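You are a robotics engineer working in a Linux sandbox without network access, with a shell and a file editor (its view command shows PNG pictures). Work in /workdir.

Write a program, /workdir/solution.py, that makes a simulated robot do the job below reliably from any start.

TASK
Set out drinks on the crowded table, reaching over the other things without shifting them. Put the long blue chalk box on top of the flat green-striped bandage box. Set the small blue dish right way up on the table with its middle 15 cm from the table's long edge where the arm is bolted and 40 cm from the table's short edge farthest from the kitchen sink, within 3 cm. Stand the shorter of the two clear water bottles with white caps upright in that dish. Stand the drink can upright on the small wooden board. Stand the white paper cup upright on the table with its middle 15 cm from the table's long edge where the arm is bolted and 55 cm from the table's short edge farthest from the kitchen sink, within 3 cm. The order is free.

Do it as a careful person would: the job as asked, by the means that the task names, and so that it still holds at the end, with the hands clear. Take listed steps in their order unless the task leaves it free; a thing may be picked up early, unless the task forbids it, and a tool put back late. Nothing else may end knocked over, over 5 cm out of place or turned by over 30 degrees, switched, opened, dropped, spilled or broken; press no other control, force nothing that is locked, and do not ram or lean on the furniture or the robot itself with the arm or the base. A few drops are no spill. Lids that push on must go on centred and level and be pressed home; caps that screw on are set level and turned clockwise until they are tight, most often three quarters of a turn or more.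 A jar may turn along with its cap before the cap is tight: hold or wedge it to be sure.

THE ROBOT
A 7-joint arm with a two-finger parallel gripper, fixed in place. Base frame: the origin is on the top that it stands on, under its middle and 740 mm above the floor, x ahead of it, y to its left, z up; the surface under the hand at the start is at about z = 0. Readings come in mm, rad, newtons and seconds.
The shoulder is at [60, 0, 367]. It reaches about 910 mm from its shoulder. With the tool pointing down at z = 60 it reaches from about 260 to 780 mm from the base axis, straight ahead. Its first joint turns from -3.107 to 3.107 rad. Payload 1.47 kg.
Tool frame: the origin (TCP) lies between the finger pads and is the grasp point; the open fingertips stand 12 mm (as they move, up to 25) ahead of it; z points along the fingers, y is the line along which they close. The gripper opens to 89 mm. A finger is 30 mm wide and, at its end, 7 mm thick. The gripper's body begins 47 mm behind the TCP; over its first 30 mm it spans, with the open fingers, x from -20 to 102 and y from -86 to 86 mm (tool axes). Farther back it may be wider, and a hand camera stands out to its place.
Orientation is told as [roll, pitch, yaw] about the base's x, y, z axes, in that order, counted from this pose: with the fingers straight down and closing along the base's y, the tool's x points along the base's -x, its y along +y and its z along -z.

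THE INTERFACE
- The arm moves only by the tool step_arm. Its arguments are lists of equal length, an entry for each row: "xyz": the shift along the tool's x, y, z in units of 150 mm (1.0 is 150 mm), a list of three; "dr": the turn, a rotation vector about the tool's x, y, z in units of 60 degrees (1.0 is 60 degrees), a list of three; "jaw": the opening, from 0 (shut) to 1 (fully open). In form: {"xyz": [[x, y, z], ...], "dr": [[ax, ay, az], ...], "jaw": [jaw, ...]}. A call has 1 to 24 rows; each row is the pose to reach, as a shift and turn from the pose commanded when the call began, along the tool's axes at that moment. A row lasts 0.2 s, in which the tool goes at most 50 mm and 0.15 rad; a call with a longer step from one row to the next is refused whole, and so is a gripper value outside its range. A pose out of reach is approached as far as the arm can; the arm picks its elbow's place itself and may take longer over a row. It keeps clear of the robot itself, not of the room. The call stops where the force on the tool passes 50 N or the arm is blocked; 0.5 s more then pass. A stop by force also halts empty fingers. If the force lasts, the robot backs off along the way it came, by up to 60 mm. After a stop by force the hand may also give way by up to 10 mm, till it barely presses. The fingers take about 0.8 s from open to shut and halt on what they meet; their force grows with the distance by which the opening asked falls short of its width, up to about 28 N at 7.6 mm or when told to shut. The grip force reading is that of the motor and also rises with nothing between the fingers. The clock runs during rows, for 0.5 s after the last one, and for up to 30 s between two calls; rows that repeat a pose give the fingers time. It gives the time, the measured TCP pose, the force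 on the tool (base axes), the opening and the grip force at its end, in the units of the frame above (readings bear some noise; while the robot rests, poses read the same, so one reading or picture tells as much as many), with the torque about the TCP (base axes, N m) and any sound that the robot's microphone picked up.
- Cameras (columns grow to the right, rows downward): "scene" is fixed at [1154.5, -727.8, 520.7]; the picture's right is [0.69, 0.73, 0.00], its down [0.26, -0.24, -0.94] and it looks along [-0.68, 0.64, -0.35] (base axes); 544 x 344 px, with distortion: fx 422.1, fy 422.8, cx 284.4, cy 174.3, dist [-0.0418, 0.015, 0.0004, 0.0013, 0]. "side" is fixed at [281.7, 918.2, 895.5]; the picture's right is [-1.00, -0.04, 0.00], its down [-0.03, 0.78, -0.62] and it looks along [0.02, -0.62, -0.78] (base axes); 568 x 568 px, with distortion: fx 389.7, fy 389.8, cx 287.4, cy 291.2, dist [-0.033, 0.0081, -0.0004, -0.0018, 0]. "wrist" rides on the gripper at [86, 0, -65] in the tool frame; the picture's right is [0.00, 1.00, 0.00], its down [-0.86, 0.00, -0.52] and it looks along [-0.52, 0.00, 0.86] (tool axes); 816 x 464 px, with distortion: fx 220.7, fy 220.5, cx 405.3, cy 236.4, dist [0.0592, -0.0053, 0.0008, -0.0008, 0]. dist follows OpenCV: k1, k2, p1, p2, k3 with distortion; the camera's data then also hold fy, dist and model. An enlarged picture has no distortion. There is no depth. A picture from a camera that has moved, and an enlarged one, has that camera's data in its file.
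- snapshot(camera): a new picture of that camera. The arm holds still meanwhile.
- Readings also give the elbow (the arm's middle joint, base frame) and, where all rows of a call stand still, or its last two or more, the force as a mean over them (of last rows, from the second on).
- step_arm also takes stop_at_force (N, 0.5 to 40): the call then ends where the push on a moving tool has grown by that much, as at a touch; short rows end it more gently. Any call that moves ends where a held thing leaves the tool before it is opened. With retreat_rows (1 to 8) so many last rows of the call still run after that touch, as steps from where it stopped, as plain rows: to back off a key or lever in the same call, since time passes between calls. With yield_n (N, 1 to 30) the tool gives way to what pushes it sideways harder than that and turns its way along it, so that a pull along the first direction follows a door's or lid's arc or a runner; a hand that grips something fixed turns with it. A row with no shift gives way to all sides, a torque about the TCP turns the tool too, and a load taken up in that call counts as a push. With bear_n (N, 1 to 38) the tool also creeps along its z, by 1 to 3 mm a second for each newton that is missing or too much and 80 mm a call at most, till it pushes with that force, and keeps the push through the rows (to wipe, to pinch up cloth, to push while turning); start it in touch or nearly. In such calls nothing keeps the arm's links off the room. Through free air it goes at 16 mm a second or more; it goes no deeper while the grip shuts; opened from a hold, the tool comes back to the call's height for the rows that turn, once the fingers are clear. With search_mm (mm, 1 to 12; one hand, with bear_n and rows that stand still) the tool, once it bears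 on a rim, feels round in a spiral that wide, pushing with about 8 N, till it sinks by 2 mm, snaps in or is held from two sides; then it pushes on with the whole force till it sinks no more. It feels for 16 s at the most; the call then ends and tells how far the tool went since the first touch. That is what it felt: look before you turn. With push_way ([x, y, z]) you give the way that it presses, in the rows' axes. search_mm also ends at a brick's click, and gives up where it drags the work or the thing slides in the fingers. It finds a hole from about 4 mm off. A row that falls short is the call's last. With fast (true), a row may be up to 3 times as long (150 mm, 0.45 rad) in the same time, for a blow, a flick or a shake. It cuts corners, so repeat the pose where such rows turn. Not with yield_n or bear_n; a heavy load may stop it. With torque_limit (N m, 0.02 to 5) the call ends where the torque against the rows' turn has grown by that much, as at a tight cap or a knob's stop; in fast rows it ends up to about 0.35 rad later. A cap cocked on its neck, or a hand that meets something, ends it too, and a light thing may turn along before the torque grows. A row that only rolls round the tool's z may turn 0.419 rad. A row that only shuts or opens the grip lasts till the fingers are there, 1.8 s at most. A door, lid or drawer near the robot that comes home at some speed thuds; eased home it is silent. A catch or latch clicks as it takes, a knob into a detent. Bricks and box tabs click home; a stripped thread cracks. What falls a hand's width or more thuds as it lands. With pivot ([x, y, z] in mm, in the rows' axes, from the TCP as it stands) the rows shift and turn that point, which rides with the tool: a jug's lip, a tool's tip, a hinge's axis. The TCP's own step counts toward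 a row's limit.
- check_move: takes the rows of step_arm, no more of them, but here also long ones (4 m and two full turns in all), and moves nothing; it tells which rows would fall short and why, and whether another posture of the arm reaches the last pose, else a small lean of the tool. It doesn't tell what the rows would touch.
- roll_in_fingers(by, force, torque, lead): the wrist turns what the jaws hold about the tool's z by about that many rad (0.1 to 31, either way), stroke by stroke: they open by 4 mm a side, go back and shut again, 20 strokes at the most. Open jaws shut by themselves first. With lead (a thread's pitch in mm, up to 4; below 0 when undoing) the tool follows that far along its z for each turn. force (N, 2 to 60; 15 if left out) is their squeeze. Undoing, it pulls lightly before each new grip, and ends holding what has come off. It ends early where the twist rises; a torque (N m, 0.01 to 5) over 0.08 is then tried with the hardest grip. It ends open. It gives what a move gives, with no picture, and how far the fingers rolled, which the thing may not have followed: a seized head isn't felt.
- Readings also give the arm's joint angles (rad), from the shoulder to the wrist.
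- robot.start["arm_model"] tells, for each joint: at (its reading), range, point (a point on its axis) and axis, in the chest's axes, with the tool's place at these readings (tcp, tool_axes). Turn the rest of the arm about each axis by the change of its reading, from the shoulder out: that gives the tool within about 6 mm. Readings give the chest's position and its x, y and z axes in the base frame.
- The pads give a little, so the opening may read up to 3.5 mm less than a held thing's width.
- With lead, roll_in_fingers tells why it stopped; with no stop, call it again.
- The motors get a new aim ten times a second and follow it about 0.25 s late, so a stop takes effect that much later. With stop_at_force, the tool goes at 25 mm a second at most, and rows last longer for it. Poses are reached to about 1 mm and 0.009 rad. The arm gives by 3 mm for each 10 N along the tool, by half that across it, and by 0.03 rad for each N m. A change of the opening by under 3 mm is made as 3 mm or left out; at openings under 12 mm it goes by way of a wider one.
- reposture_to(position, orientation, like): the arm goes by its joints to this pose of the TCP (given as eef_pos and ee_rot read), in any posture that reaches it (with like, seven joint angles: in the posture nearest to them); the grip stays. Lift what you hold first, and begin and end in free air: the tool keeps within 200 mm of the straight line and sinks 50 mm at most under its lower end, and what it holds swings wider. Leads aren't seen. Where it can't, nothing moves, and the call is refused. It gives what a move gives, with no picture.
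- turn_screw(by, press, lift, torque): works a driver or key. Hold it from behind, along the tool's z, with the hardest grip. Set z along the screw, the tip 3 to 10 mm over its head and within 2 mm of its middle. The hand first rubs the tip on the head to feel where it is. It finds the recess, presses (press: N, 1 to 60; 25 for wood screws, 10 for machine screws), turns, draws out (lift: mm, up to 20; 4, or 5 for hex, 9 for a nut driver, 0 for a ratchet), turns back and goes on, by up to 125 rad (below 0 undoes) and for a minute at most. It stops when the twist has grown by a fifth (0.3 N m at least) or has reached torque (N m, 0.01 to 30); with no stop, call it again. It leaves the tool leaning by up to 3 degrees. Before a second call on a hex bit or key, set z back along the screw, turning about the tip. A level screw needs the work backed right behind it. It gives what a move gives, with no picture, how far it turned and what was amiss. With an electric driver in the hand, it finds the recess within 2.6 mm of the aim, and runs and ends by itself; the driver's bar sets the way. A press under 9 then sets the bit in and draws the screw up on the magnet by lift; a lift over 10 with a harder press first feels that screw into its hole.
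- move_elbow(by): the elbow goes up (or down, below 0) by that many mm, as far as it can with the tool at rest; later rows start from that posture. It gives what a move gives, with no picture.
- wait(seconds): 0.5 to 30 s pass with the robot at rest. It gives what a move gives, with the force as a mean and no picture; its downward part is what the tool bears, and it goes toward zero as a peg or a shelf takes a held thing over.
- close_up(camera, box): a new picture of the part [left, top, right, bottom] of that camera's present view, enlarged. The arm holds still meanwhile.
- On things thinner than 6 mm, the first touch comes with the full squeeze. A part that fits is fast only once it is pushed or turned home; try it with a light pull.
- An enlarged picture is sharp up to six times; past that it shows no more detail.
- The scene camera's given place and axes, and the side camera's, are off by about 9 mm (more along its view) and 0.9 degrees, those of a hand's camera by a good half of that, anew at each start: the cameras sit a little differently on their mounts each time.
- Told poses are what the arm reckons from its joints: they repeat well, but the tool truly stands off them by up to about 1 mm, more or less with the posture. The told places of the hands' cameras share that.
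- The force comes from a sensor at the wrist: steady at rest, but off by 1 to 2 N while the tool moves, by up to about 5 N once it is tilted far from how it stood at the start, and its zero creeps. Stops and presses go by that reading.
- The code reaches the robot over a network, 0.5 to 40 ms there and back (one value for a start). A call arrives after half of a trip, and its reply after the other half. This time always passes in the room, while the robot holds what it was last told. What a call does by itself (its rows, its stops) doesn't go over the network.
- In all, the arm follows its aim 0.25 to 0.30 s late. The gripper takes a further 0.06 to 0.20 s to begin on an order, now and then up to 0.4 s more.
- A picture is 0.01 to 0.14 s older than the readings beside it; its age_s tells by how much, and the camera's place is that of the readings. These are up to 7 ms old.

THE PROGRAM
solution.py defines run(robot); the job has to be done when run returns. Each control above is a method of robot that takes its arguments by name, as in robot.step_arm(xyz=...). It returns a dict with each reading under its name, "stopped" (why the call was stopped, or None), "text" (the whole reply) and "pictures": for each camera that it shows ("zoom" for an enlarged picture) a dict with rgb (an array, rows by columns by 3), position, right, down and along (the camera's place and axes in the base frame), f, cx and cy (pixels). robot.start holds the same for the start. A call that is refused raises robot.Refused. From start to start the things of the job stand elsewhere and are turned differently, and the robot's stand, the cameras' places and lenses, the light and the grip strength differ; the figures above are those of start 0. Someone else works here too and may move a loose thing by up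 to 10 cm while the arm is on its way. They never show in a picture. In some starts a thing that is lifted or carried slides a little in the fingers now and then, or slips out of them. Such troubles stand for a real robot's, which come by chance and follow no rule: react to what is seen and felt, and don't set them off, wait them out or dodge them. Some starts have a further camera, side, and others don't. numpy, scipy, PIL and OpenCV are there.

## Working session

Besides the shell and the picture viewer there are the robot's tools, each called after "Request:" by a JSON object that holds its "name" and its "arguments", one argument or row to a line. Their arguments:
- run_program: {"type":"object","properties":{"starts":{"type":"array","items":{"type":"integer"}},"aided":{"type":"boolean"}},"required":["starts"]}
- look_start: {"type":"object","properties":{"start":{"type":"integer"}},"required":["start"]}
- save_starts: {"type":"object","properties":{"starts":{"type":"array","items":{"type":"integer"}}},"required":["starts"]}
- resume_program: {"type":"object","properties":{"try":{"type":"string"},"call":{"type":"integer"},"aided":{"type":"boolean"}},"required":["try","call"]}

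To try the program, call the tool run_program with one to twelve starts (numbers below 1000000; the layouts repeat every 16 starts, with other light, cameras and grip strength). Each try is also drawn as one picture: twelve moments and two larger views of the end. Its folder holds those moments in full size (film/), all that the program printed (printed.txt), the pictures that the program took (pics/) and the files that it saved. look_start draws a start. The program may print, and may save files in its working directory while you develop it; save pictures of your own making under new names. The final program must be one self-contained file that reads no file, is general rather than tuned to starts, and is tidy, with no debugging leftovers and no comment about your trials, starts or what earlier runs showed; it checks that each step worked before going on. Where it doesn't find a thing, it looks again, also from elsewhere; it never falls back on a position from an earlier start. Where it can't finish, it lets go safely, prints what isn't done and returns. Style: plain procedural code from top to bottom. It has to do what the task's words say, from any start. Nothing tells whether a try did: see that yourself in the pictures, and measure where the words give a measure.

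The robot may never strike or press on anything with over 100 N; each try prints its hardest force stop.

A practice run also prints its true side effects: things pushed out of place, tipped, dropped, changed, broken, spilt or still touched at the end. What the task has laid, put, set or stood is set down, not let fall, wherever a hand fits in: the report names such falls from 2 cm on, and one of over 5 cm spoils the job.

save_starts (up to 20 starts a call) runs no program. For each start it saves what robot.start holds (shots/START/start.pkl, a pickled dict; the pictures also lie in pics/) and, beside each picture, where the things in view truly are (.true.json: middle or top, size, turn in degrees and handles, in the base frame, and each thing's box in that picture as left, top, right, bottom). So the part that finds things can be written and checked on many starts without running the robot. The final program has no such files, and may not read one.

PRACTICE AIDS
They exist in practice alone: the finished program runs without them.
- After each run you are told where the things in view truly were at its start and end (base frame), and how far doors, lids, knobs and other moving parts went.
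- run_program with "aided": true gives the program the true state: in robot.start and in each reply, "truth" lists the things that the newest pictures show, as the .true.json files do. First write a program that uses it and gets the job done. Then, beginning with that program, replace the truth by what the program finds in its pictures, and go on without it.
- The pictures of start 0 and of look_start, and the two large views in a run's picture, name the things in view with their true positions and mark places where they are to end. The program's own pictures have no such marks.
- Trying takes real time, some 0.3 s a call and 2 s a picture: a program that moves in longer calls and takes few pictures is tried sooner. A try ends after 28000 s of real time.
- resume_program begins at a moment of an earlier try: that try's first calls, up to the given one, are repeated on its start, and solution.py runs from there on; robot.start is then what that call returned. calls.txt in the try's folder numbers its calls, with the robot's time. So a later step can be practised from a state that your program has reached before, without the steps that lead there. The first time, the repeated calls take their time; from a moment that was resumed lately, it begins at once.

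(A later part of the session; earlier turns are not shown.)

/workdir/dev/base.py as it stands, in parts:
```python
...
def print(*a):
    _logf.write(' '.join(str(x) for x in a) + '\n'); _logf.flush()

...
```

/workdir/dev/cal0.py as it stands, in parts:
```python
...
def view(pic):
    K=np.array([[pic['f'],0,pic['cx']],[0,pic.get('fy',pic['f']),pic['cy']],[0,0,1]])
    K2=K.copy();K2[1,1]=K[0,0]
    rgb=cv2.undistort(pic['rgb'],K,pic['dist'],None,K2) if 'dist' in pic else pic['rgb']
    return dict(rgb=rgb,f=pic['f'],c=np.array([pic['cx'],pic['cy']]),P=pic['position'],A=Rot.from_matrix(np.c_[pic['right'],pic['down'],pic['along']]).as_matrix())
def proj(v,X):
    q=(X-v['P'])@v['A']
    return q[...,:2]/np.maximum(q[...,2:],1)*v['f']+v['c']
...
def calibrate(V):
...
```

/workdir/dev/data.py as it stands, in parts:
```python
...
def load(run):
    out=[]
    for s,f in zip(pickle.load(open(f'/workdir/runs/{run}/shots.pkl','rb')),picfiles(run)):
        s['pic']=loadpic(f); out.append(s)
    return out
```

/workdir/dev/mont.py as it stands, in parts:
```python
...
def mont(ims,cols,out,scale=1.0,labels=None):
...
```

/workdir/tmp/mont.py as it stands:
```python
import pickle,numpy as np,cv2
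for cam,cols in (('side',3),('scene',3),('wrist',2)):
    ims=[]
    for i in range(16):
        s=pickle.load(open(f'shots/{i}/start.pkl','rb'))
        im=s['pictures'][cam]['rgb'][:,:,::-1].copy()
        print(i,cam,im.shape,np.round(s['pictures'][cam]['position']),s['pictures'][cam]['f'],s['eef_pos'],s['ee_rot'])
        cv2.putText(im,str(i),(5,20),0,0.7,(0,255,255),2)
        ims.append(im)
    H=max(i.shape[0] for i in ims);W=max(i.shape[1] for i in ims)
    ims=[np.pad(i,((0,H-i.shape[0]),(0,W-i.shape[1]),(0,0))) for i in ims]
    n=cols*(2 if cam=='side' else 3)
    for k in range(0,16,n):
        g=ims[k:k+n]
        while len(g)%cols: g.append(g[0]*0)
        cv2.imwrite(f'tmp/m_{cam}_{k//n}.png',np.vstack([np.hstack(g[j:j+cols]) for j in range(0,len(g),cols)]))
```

```bash
cd /workdir && cat dev/data.py dev/cal0.py dev/mont.py dev/sl.sh; ls shots/0 shots/0/pics; cat shots/0/pics/*scene*.true.json | head -c 6000
```

```text
import pickle,json,cv2,glob,numpy as np,sys,os
sys.path.insert(0,'/workdir/dev')
from mont import mont
def loadpic(f):
    d=json.load(open(f[:-4]+'.json'))
    d={k:(np.array(v) if isinstance(v,list) else v) for k,v in d.items()}
    d['rgb']=cv2.imread(f)[:,:,::-1].copy()
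    return d
def picfiles(run):
    fs=[f for f in glob.glob(f"/workdir/runs/{run}/pics/*.png") if not os.path.basename(f).startswith('000_')]
    return sorted(fs,key=lambda f:int(os.path.basename(f).split('_')[0]))
def load(run):
    out=[]
    for s,f in zip(pickle.load(open(f'/workdir/runs/{run}/shots.pkl','rb')),picfiles(run)):
        s['pic']=loadpic(f); out.append(s)
    return out
import sys,time,itertools; sys.path.insert(0,'dev')
from data import *
from scipy.spatial.transform import Rotation as Rot
from scipy.optimize import least_squares
def view(pic):
    K=np.array([[pic['f'],0,pic['cx']],[0,pic.get('fy',pic['f']),pic['cy']],[0,0,1]])
    K2=K.copy();K2[1,1]=K[0,0]
    rgb=cv2.undistort(pic['rgb'],K,pic['dist'],None,K2) if 'dist' in pic else pic['rgb']
    return dict(rgb=rgb,f=pic['f'],c=np.array([pic['cx'],pic['cy']]),P=pic['position'],A=Rot.from_matrix(np.c_[pic['right'],pic['down'],pic['along']]).as_matrix())
def proj(v,X):
    q=(X-v['P'])@v['A']
    return q[...,:2]/np.maximum(q[...,2:],1)*v['f']+v['c']
def feats(v):
    s=1.3
    g=np.arange(-450,450,s); c=v['P']+v['A'][:,2]*(v['P'][2]-40)/-v['A'][2,2]
    X=np.dstack([*np.meshgrid(c[0]+g,c[1]+g),np.full((len(g),)*2,40.)])
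    uv=proj(v,X).astype(np.float32)
    im=cv2.remap(cv2.cvtColor(v['rgb'],cv2.COLOR_RGB2GRAY),uv,None,cv2.INTER_CUBIC)
    m=np.zeros(v['rgb'].shape[:2],np.uint8);m[15:275,40:-40]=1
    m=cv2.remap(m,uv,None,cv2.INTER_NEAREST)
    im=(255*np.sqrt(im/255)).astype(np.uint8)
    k,d=cv2.SIFT_create(1500,contrastThreshold=0.02,enable_precise_upscale=True).detectAndCompute(im,m)
    p=np.array([a.pt for a in k]).reshape(-1,2)
    W=np.c_[c[:2]-450+p*s,np.full(len(p),40)]
    r=(W-v['P'])@v['A']
    return r/np.linalg.norm(r,axis=1)[:,None],d
def calibrate(V):
    F=[feats(v) for v in V]
    M=[]
    for i,j in itertools.combinations(range(len(V)),2):
        if len(F[i][0])<5 or len(F[j][0])<5: continue
        for a,b in cv2.BFMatcher().knnMatch(F[i][1],F[j][1],k=2):
            if a.distance<0.7*b.distance: M.append([i,j,*F[i][0][a.queryIdx],*F[j][0][a.trainIdx]])
    M=np.array(M);I=M[:,0].astype(int);J=M[:,1].astype(int)
    P=np.array([v['P'] for v in V]);A=np.array([v['A'] for v in V])
    def res(x,k):
        P2=P+A@x[:3];A2=A@Rot.from_rotvec(x[3:]/300).as_matrix()
        a=np.einsum('nij,nj->ni',A2[I[k]],M[k,2:5]);b=np.einsum('nij,nj->ni',A2[J[k]],M[k,5:8])
        n=np.cross(a,b);n/=np.linalg.norm(n,axis=1)[:,None]
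        return ((P2[I[k]]-P2[J[k]])*n).sum(1)
    x=np.zeros(6);al=np.ones(len(M),bool)
    for th,sc in((25,3),(4,1),(2,.5)):
        k=abs(res(x,al))<th
        f=least_squares(lambda x:np.r_[res(x,k),x/10],x,loss='cauchy',f_scale=sc);x=f.x
    print(len(M),k.sum(),'med0',np.median(abs(res(x*0,k))).round(2),'med',np.median(abs(res(x,k))).round(2),x[:3].round(2),np.degrees(x[3:]/300).round(2))
    return x
for run in sys.argv[1:]:
    S=load(run)
    t=time.time()
    V=[view(s['pic']) for s in S if s['tag'] in('table','survey')]
    calibrate(V);print(time.time()-t)
    calibrate(V[4:]);calibrate(V[0::2]);calibrate(V[1::2])
import sys,cv2,numpy as np
def mont(ims,cols,out,scale=1.0,labels=None):
    ims=[cv2.resize(i,None,fx=scale,fy=scale,interpolation=cv2.INTER_AREA) if scale!=1 else i.copy() for i in ims]
    ims=[np.dstack([i]*3) if i.ndim==2 else i for i in ims]
    H=max(i.shape[0] for i in ims);W=max(i.shape[1] for i in ims)
    ims=[np.ascontiguousarray(np.pad(i,((0,H-i.shape[0]),(0,W-i.shape[1]),(0,0)))) for i in ims]
    if labels:
        for i,l in zip(ims,labels): cv2.putText(i,str(l),(4,16),0,0.5,(0,255,255),1)
    while len(ims)%cols: ims.append(ims[0]*0)
    cv2.imwrite(out,np.vstack([np.hstack(ims[j:j+cols]) for j in range(0,len(ims),cols)]))
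if __name__=='__main__':
    mont([cv2.imread(f) for f in sys.argv[4:]],int(sys.argv[2]),sys.argv[1],float(sys.argv[3]),[f[-24:] for f in sys.argv[4:]])
sed 's/ q \[.*//; s/ err \[[^]]*\]//; s/\.0\b//g; s/the force on the tool changed by as much as was asked; the commanded pose now lies on the row.s line, as far along as the tool got/touch/' $1 | awk '{ if ($0 ~ /^       /) {sub(/^ +/,""); printf " | %s", $0} else printf "\n%s", $0 }' | sed 's/, / /g; s/blue chalk //; s/small water //; s/blue //; s/drink //; s/paper //'
shots/0:
pics
start.pkl

shots/0/pics:
000_scene.json
000_scene.png
000_scene.true.json
000_side.json
000_side.png
000_side.true.json
000_wrist.json
000_wrist.png
000_wrist.true.json
{"time_s": 0.0, "things": [{"name": "blue chalk box", "centre": [491.0, 172.0, 43.0], "size": [112.0, 26.0, 36.0], "yaw": 43.0, "tilt": 16, "foot_top_z": [11.0, 76.0], "box": [334, 184, 377, 208]}, {"name": "bandage box", "centre": [661.0, 355.0, 31.0], "size": [108.0, 66.0, 21.0], "yaw": 33.0, "tilt": 0, "foot_top_z": [20.0, 41.0], "box": [422, 190, 465, 208]}, {"name": "blue dish", "centre": [549.0, 240.0, 24.0], "size": [98.0, 97.0, 26.0], "yaw": 45.0, "tilt": 0, "foot_top_z": [11.0, 37.0], "box": [370, 190, 404, 210]}, {"name": "bare table strip", "top": [120.0, 120.0, 0.0], "size": [1160.0, 230.0], "yaw": 45.0}, {"name": "small water bottle", "centre": [769.0, 328.0, 63.0], "size": [50.0, 50.0, 126.0], "yaw": -5.0, "tilt": 0, "foot_top_z": [0.0, 126.0], "box": [467, 183, 489, 217]}, {"name": "drink can", "centre": [322.0, 25.0, 53.0], "size": [53.0, 53.0, 106.0], "yaw": 104.0, "tilt": 0, "foot_top_z": [0.0, 106.0], "box": [267, 170, 286, 210]}, {"name": "small wooden board", "centre": [509.0, 195.0, 6.0], "size": [205.0, 122.0, 11.0], "yaw": 45.0, "tilt": 0, "foot_top_z":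 [0.0, 11.0], "box": [327, 197, 388, 218]}, {"name": "paper cup", "centre": [756.0, -130.0, 80.0], "size": [81.0, 79.0, 70.0], "yaw": 18.0, "tilt": 0, "foot_top_z": [45.0, 115.0], "box": [349, 235, 395, 288]}, {"name": "marker cap", "centre": [384.0, -217.0, 72.0], "size": [23.0, 20.0, 36.0], "yaw": -24.0, "tilt": 56, "foot_top_z": [52.0, 93.0], "box": [210, 210, 227, 226]}, {"name": "flashlight switch", "centre": [503.0, -256.0, 60.0], "handles": [[502.0, -255.0, 61.0]], "moves": "slides", "axis": [0.59, 0.81, 0.04], "now": -0.0, "shut_open": [0.0, 7.0]}, {"name": "vitamin bottle cap", "centre": [582.0, -155.0, 71.0], "size": [57.0, 57.0, 14.0], "yaw": 150.0, "tilt": 0, "foot_top_z": [64.0, 78.0], "box": [283, 230, 310, 249]}, {"name": "flashlight", "centre": [514.0, -259.0, 47.0], "size": [45.0, 49.0, 136.0], "yaw": 146.0, "tilt": 92, "foot_top_z": [11.0, 83.0], "box": [209, 240, 273, 265]}, {"name": "wrist strap", "centre": [532.0, -258.0, 44.0], "corners": [[520.0, -214.0, 36.0], [539.0, -317.0, 30.0], [555.0, -314.0, 30.0], [533.0, -201.0, 35.0]], "top_z": 66.0, "box": [224, 244, 254, 282]}, {"name": "green cup", "centre": [441.0, -157.0, 29.0], "size": [116.0, 86.0, 59.0], "yaw": -139.0, "tilt": 0, "foot_top_z": [0.0, 59.0], "handles": [[401.0, -192.0, 38.0]], "box": [231, 215, 278, 246]}, {"name": "flashlight tail cap", "centre": [474.0, -316.0, 45.0], "size": [35.0, 35.0, 16.0], "yaw": 146.0, "tilt": 92, "foot_top_z": [20.0, 70.0], "box": [201, 250, 211, 267]}, {"name": "green marker", "centre": [372.0, -253.0, 47.0], "size": [17.0, 17.0, 104.0], "yaw": -24.0, "tilt": 56, "foot_top_z": [10.0, 84.0], "box": [194, 221, 215, 234]}]}
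```

View /workdir/start0/pics/000_side.png

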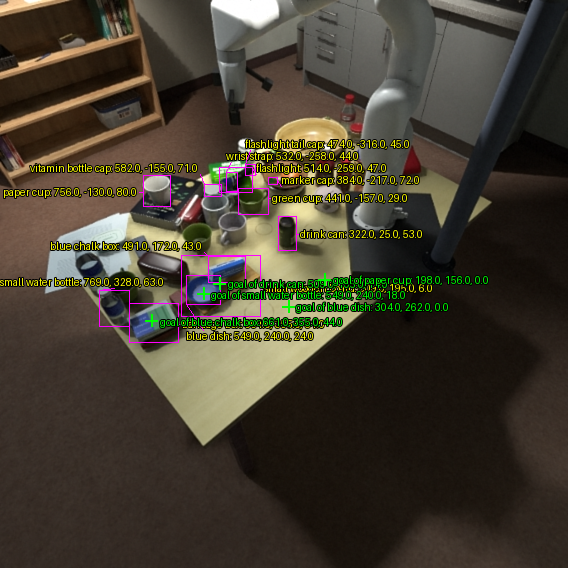

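```bash
cd /workdir && ls runs && python -c "
import sys; sys.path.insert(0,'dev')
from data import *
S=load('009_start1')
print([s['tag'] for s in S])
mont([s['pic']['rgb'][:,:,::-1] for s in S[:12]],2,'tmp/a.png',0.8,[s['tag'] for s in S[:12]])
"
python - <<'E'
import json,glob,numpy as np
for s in range(16):
    T={}
    for f in glob.glob(f'/workdir/shots/{s}/pics/*.true.json'):
        for t in json.load(open(f))['things']: T[t['name']]=t
    st=T['bare table strip'];a=np.radians(st['yaw']);u=np.array([np.cos(a),np.sin(a),0]);w=np.array([-np.sin(a),np.cos(a),0])
    o=np.array(st['top'])+630*u+120*w
    print(s,st['yaw'],' '.join(f"{n[:6]}({(np.array(T[n]['centre'])-o)@u:.0f},{(np.array(T[n]['centre'])-o)@w:.0f},{T[n]['yaw']-st['yaw']:.0f})" for n in ['blue chalk box','bandage box','blue dish','small water bottle','drink can','small wooden board','paper cup'] if n in T))
E
```

```text
002_start0
003_start0
004_start0
004_start8
005_start0
006_start0
007_start0
008_start10
008_start7
009_start1
009_start10
009_start2
009_start5
009_start8
009_start9
['table', 'table', 'table', 'survey', 'survey', 'survey', 'survey', 'survey', 'survey', 'survey', 'survey', 'blue chalk box/look0', 'blue chalk box/look1', 'blue chalk box/look2', 'blue chalk box/pre', 'blue chalk box/low', 'blue dish/look0', 'blue dish/look1', 'blue dish/look2', 'blue dish/pre', 'blue dish/low', 'drink can/look0', 'drink can/look1', 'drink can/look2', 'drink can/pre', 'drink can/low', 'paper cup/look0', 'paper cup/look1', 'paper cup/look2', 'paper cup/pre', 'paper cup/low', 'small water bottle/look0', 'small water bottle/look1', 'small water bottle/look2', 'small water bottle/pre', 'small water bottle/low', 'final', 'final', 'final']
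0 45.0 blue c(-331,-346,-2) bandag(-81,-336,-12) blue d(-242,-338,0) small (-24,-432,-50) drink (-554,-330,59) small (-302,-342,0) paper (-357,-746,-27)
1 45.0 blue c(-331,-346,-2) bandag(-81,-336,-12) blue d(-242,-338,0) small (-24,-432,-50) drink (-506,-260,-124) small (-302,-342,0) paper (-357,-746,-27)
2 45.0 blue c(-332,-346,-2) bandag(-83,-336,-12) blue d(-243,-338,0) small (-25,-433,-50) drink (-445,-247,92) small (-303,-343,0) paper (-358,-746,-27)
3 45.0 blue c(-331,-346,-2) bandag(-81,-336,-12) blue d(-242,-338,0) small (-24,-432,-50) drink (-472,-270,-62) small (-302,-342,0) paper (-357,-746,-27)
4 45.0 blue c(-331,-346,-2) bandag(-81,-336,-12) blue d(-242,-338,0) small (-24,-432,-50) drink (-566,-277,-207) small (-302,-342,0) paper (-357,-746,-27)
5 45.0 blue c(-332,-346,-2) bandag(-83,-336,-12) blue d(-243,-338,0) small (-25,-433,-50) drink (-568,-316,-216) small (-303,-343,0) paper (-358,-746,-27)
6 45.0 blue c(-332,-346,-2) bandag(-83,-336,-12) blue d(-243,-338,0) small (-25,-433,-50) drink (-638,-345,11) small (-303,-343,0) paper (-358,-746,-27)
7 0.0 blue c(-331,-346,-2) bandag(-82,-336,-12) blue d(-242,-338,0) small (-24,-432,-50) drink (-577,-250,-9) small (-302,-342,0) paper (-357,-746,-27)
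8 0.0 blue c(-331,-346,-2) bandag(-82,-336,-12) blue d(-242,-338,0) small (-24,-432,-50) drink (-584,-295,90) small (-302,-342,0) paper (-357,-746,-27)
9 90.0 blue c(-331,-346,-2) bandag(-82,-336,-12) blue d(-242,-338,0) small (-24,-432,-50) drink (-619,-362,-67) small (-302,-342,0) paper (-357,-746,-27)
10 0.0 blue c(-331,-346,-2) bandag(-82,-336,-12) blue d(-242,-338,0) small (-24,-432,-50) drink (-641,-280,68) small (-302,-342,0) paper (-357,-746,-27)
11 45.0 blue c(-332,-346,-2) bandag(-83,-336,-12) blue d(-243,-338,0) small (-25,-433,-50) drink (-589,-301,-6) small (-303,-343,0) paper (-358,-746,-27)
12 45.0 blue c(-332,-346,-2) bandag(-83,-336,-12) blue d(-243,-338,0) small (-25,-433,-50) drink (-612,-354,1) small (-303,-343,0) paper (-358,-746,-27)
13 45.0 blue c(-332,-346,-2) bandag(-83,-336,-12) blue d(-243,-338,0) small (-25,-433,-50) drink (-658,-340,-122) small (-303,-343,0) paper (-358,-746,-27)
14 0.0 blue c(-331,-346,-2) bandag(-82,-336,-12) blue d(-242,-338,0) small (-24,-432,-50) drink (-601,-255,-45) small (-302,-342,0) paper (-357,-746,-27)
15 45.0 blue c(-332,-346,-2) bandag(-83,-336,-12) blue d(-243,-338,0) small (-25,-433,-50) drink (-643,-346,-99) small (-303,-343,0) paper (-358,-746,-27)
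```

View /workdir/tmp/a.png

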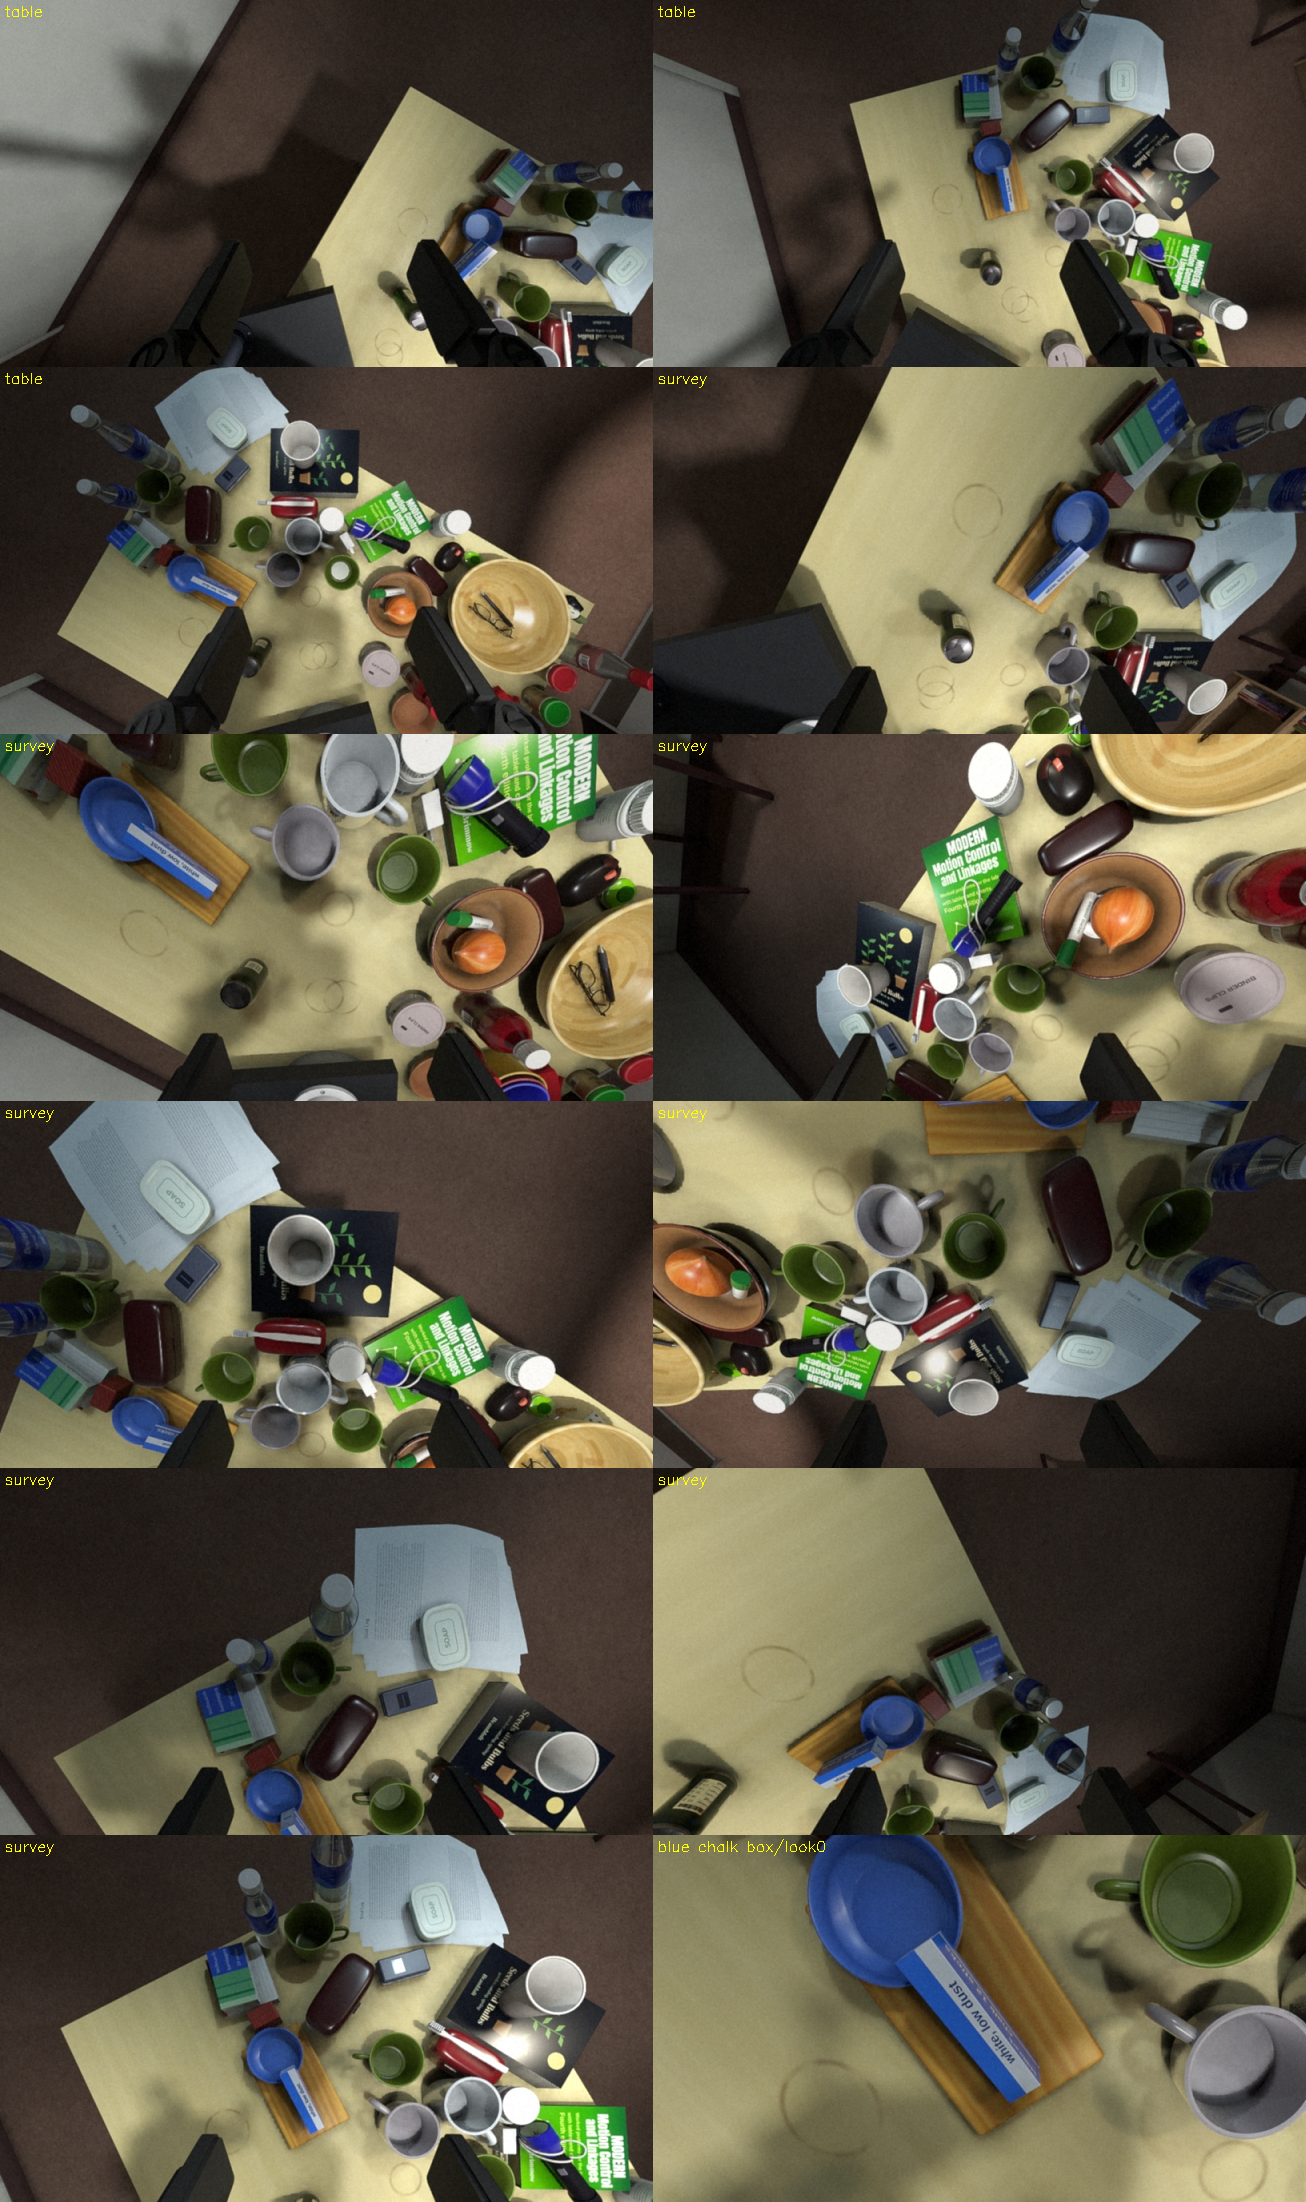

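```bash
cd /workdir && python -c "
import sys; sys.path.insert(0,'dev')
from data import *
S=load('009_start2')
K=[s for s in S if s['tag'].endswith(('pre','low')) or s['tag']=='final']
mont([s['pic']['rgb'][:,:,::-1] for s in K if s['tag'].endswith('pre')],3,'tmp/a.png',0.55)
mont([s['pic']['rgb'][:,:,::-1] for s in K if not s['tag'].endswith('pre')],2,'tmp/b.png',0.8)
print([(s['tag'],s['pic']['rgb'].shape,round(s['pic']['f'])) for s in K])
"
```

```text
[('blue chalk box/pre', (459, 816, 3), 349), ('blue chalk box/low', (459, 816, 3), 230), ('blue dish/pre', (459, 816, 3), 385), ('blue dish/low', (459, 816, 3), 230), ('drink can/pre', (459, 816, 3), 381), ('drink can/low', (459, 816, 3), 230), ('paper cup/pre', (459, 816, 3), 354), ('paper cup/low', (459, 816, 3), 230), ('small water bottle/pre', (459, 816, 3), 453), ('small water bottle/low', (459, 816, 3), 230), ('final', (459, 816, 3), 287), ('final', (459, 816, 3), 287), ('final', (459, 816, 3), 287)]
```

View /workdir/tmp/a.png

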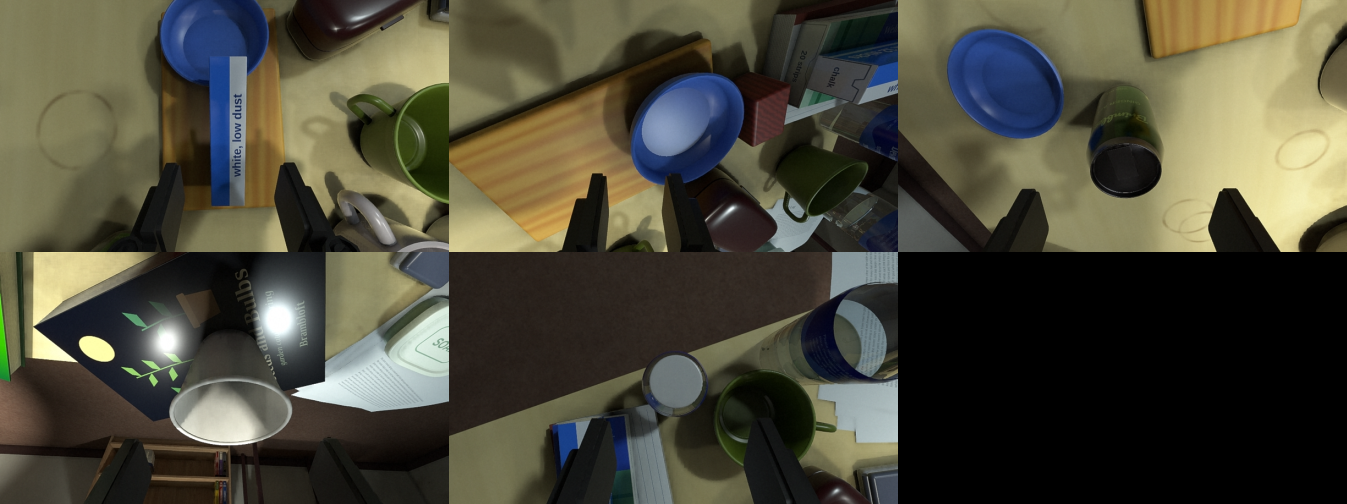

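View /workdir/tmp/b.png

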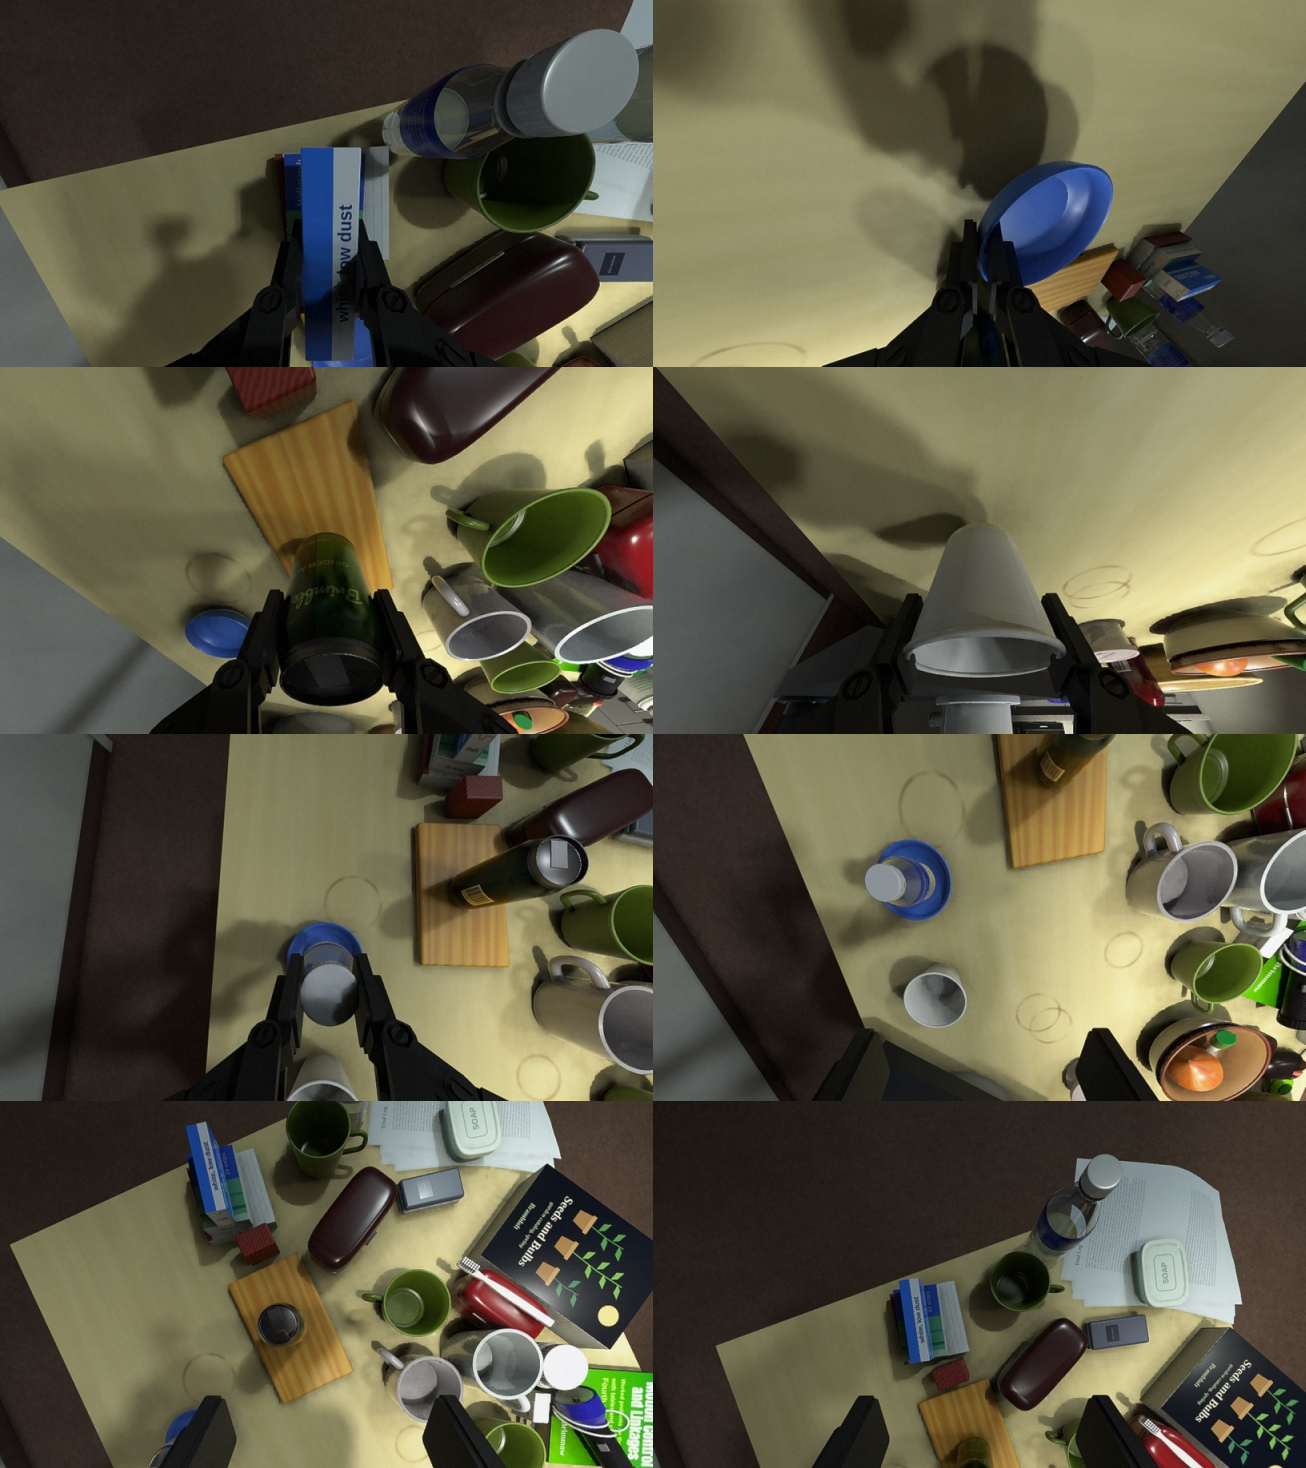

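```bash
cd /workdir && cat > dev/prep.py <<'E'
# calibrated views of recorded runs, cached
import sys,pickle,os; sys.path.insert(0,'/workdir/dev')
argv=sys.argv; sys.argv=['x']
from cal0 import *
sys.argv=argv
def calibrated(run):
    S=load(run)
    f=f'/workdir/runs/{run}/mount.pkl'
    if not os.path.exists(f):
        pickle.dump(calibrate([view(s['pic']) for s in S if s['tag'] in('table','survey')]),open(f,'wb'))
    x=pickle.load(open(f,'rb'))
    for s in S:
        v=view(s['pic']); v['P']=v['P']+v['A']@x[:3]; v['A']=v['A']@Rot.from_rotvec(x[3:]/300).as_matrix(); s['v']=v
        s['T']={t['name']:t for t in s['truth']}
    return S
RUNS=[f'009_start{k}' for k in (1,2,5,8,9,10)]+['008_start7','008_start10']
E
python - <<'E'
import sys; sys.path.insert(0,'/workdir/dev')
from prep import *
# side-on rectified views of round things: plane through the axis facing the camera
out=[]
for name in ['paper cup','small water bottle','drink can','blue dish']:
    c=[]
    for run in RUNS[:4]:
        for s in calibrated(run):
            t=s['T'].get(name)
            if not t or t['tilt']>1: continue
            v=s['v'];C=np.array(t['centre']);d=C-v['P'];uv=proj(v,C)
            if not(60<uv[0]<750 and 40<uv[1]<300) or d@v['A'][:,2]<30: continue
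            el=np.hypot(*d[:2])/np.linalg.norm(d)
            e=np.cross(d,[0,0,1]);e/=np.linalg.norm(e)
            g=np.arange(-70,70,1/3)
            X=C+g[None,:,None]*e-g[:,None,None]*np.array([0,0,1.])
            im=cv2.remap(v['rgb'],proj(v,X).astype(np.float32),None,cv2.INTER_CUBIC)
            im=(255*(im/255)**.6).astype(np.uint8)[:,:,::-1].copy()
            for a in range(0,420,30):
                for b in range(0,420,30): cv2.circle(im,(a,b),2 if 210 in(a,b) else 1,(0,0,255),-1)
            c.append((el**2*v['f']/(d@v['A'][:,2]),im))
    c.sort(key=lambda a:-a[0]); out+=[c[k][1] for k in (0,3,6)]
mont(out,3,'/workdir/tmp/a.png')
E
```

```text
1039 437 med0 2.2 med 0.48 [-2.3  -3.11  8.38] [-0.03  0.03  0.  ]
1351 509 med0 0.91 med 0.31 [-3.2  -3.08  5.02] [ 0.18  0.38 -0.02]
1240 451 med0 0.74 med 0.3 [-2.05 -2.06  1.99] [ 0.13  0.13 -0.12]
878 313 med0 3.54 med 0.37 [ 0.56  1.05 -2.43] [-0.38 -0.45  0.23]
```

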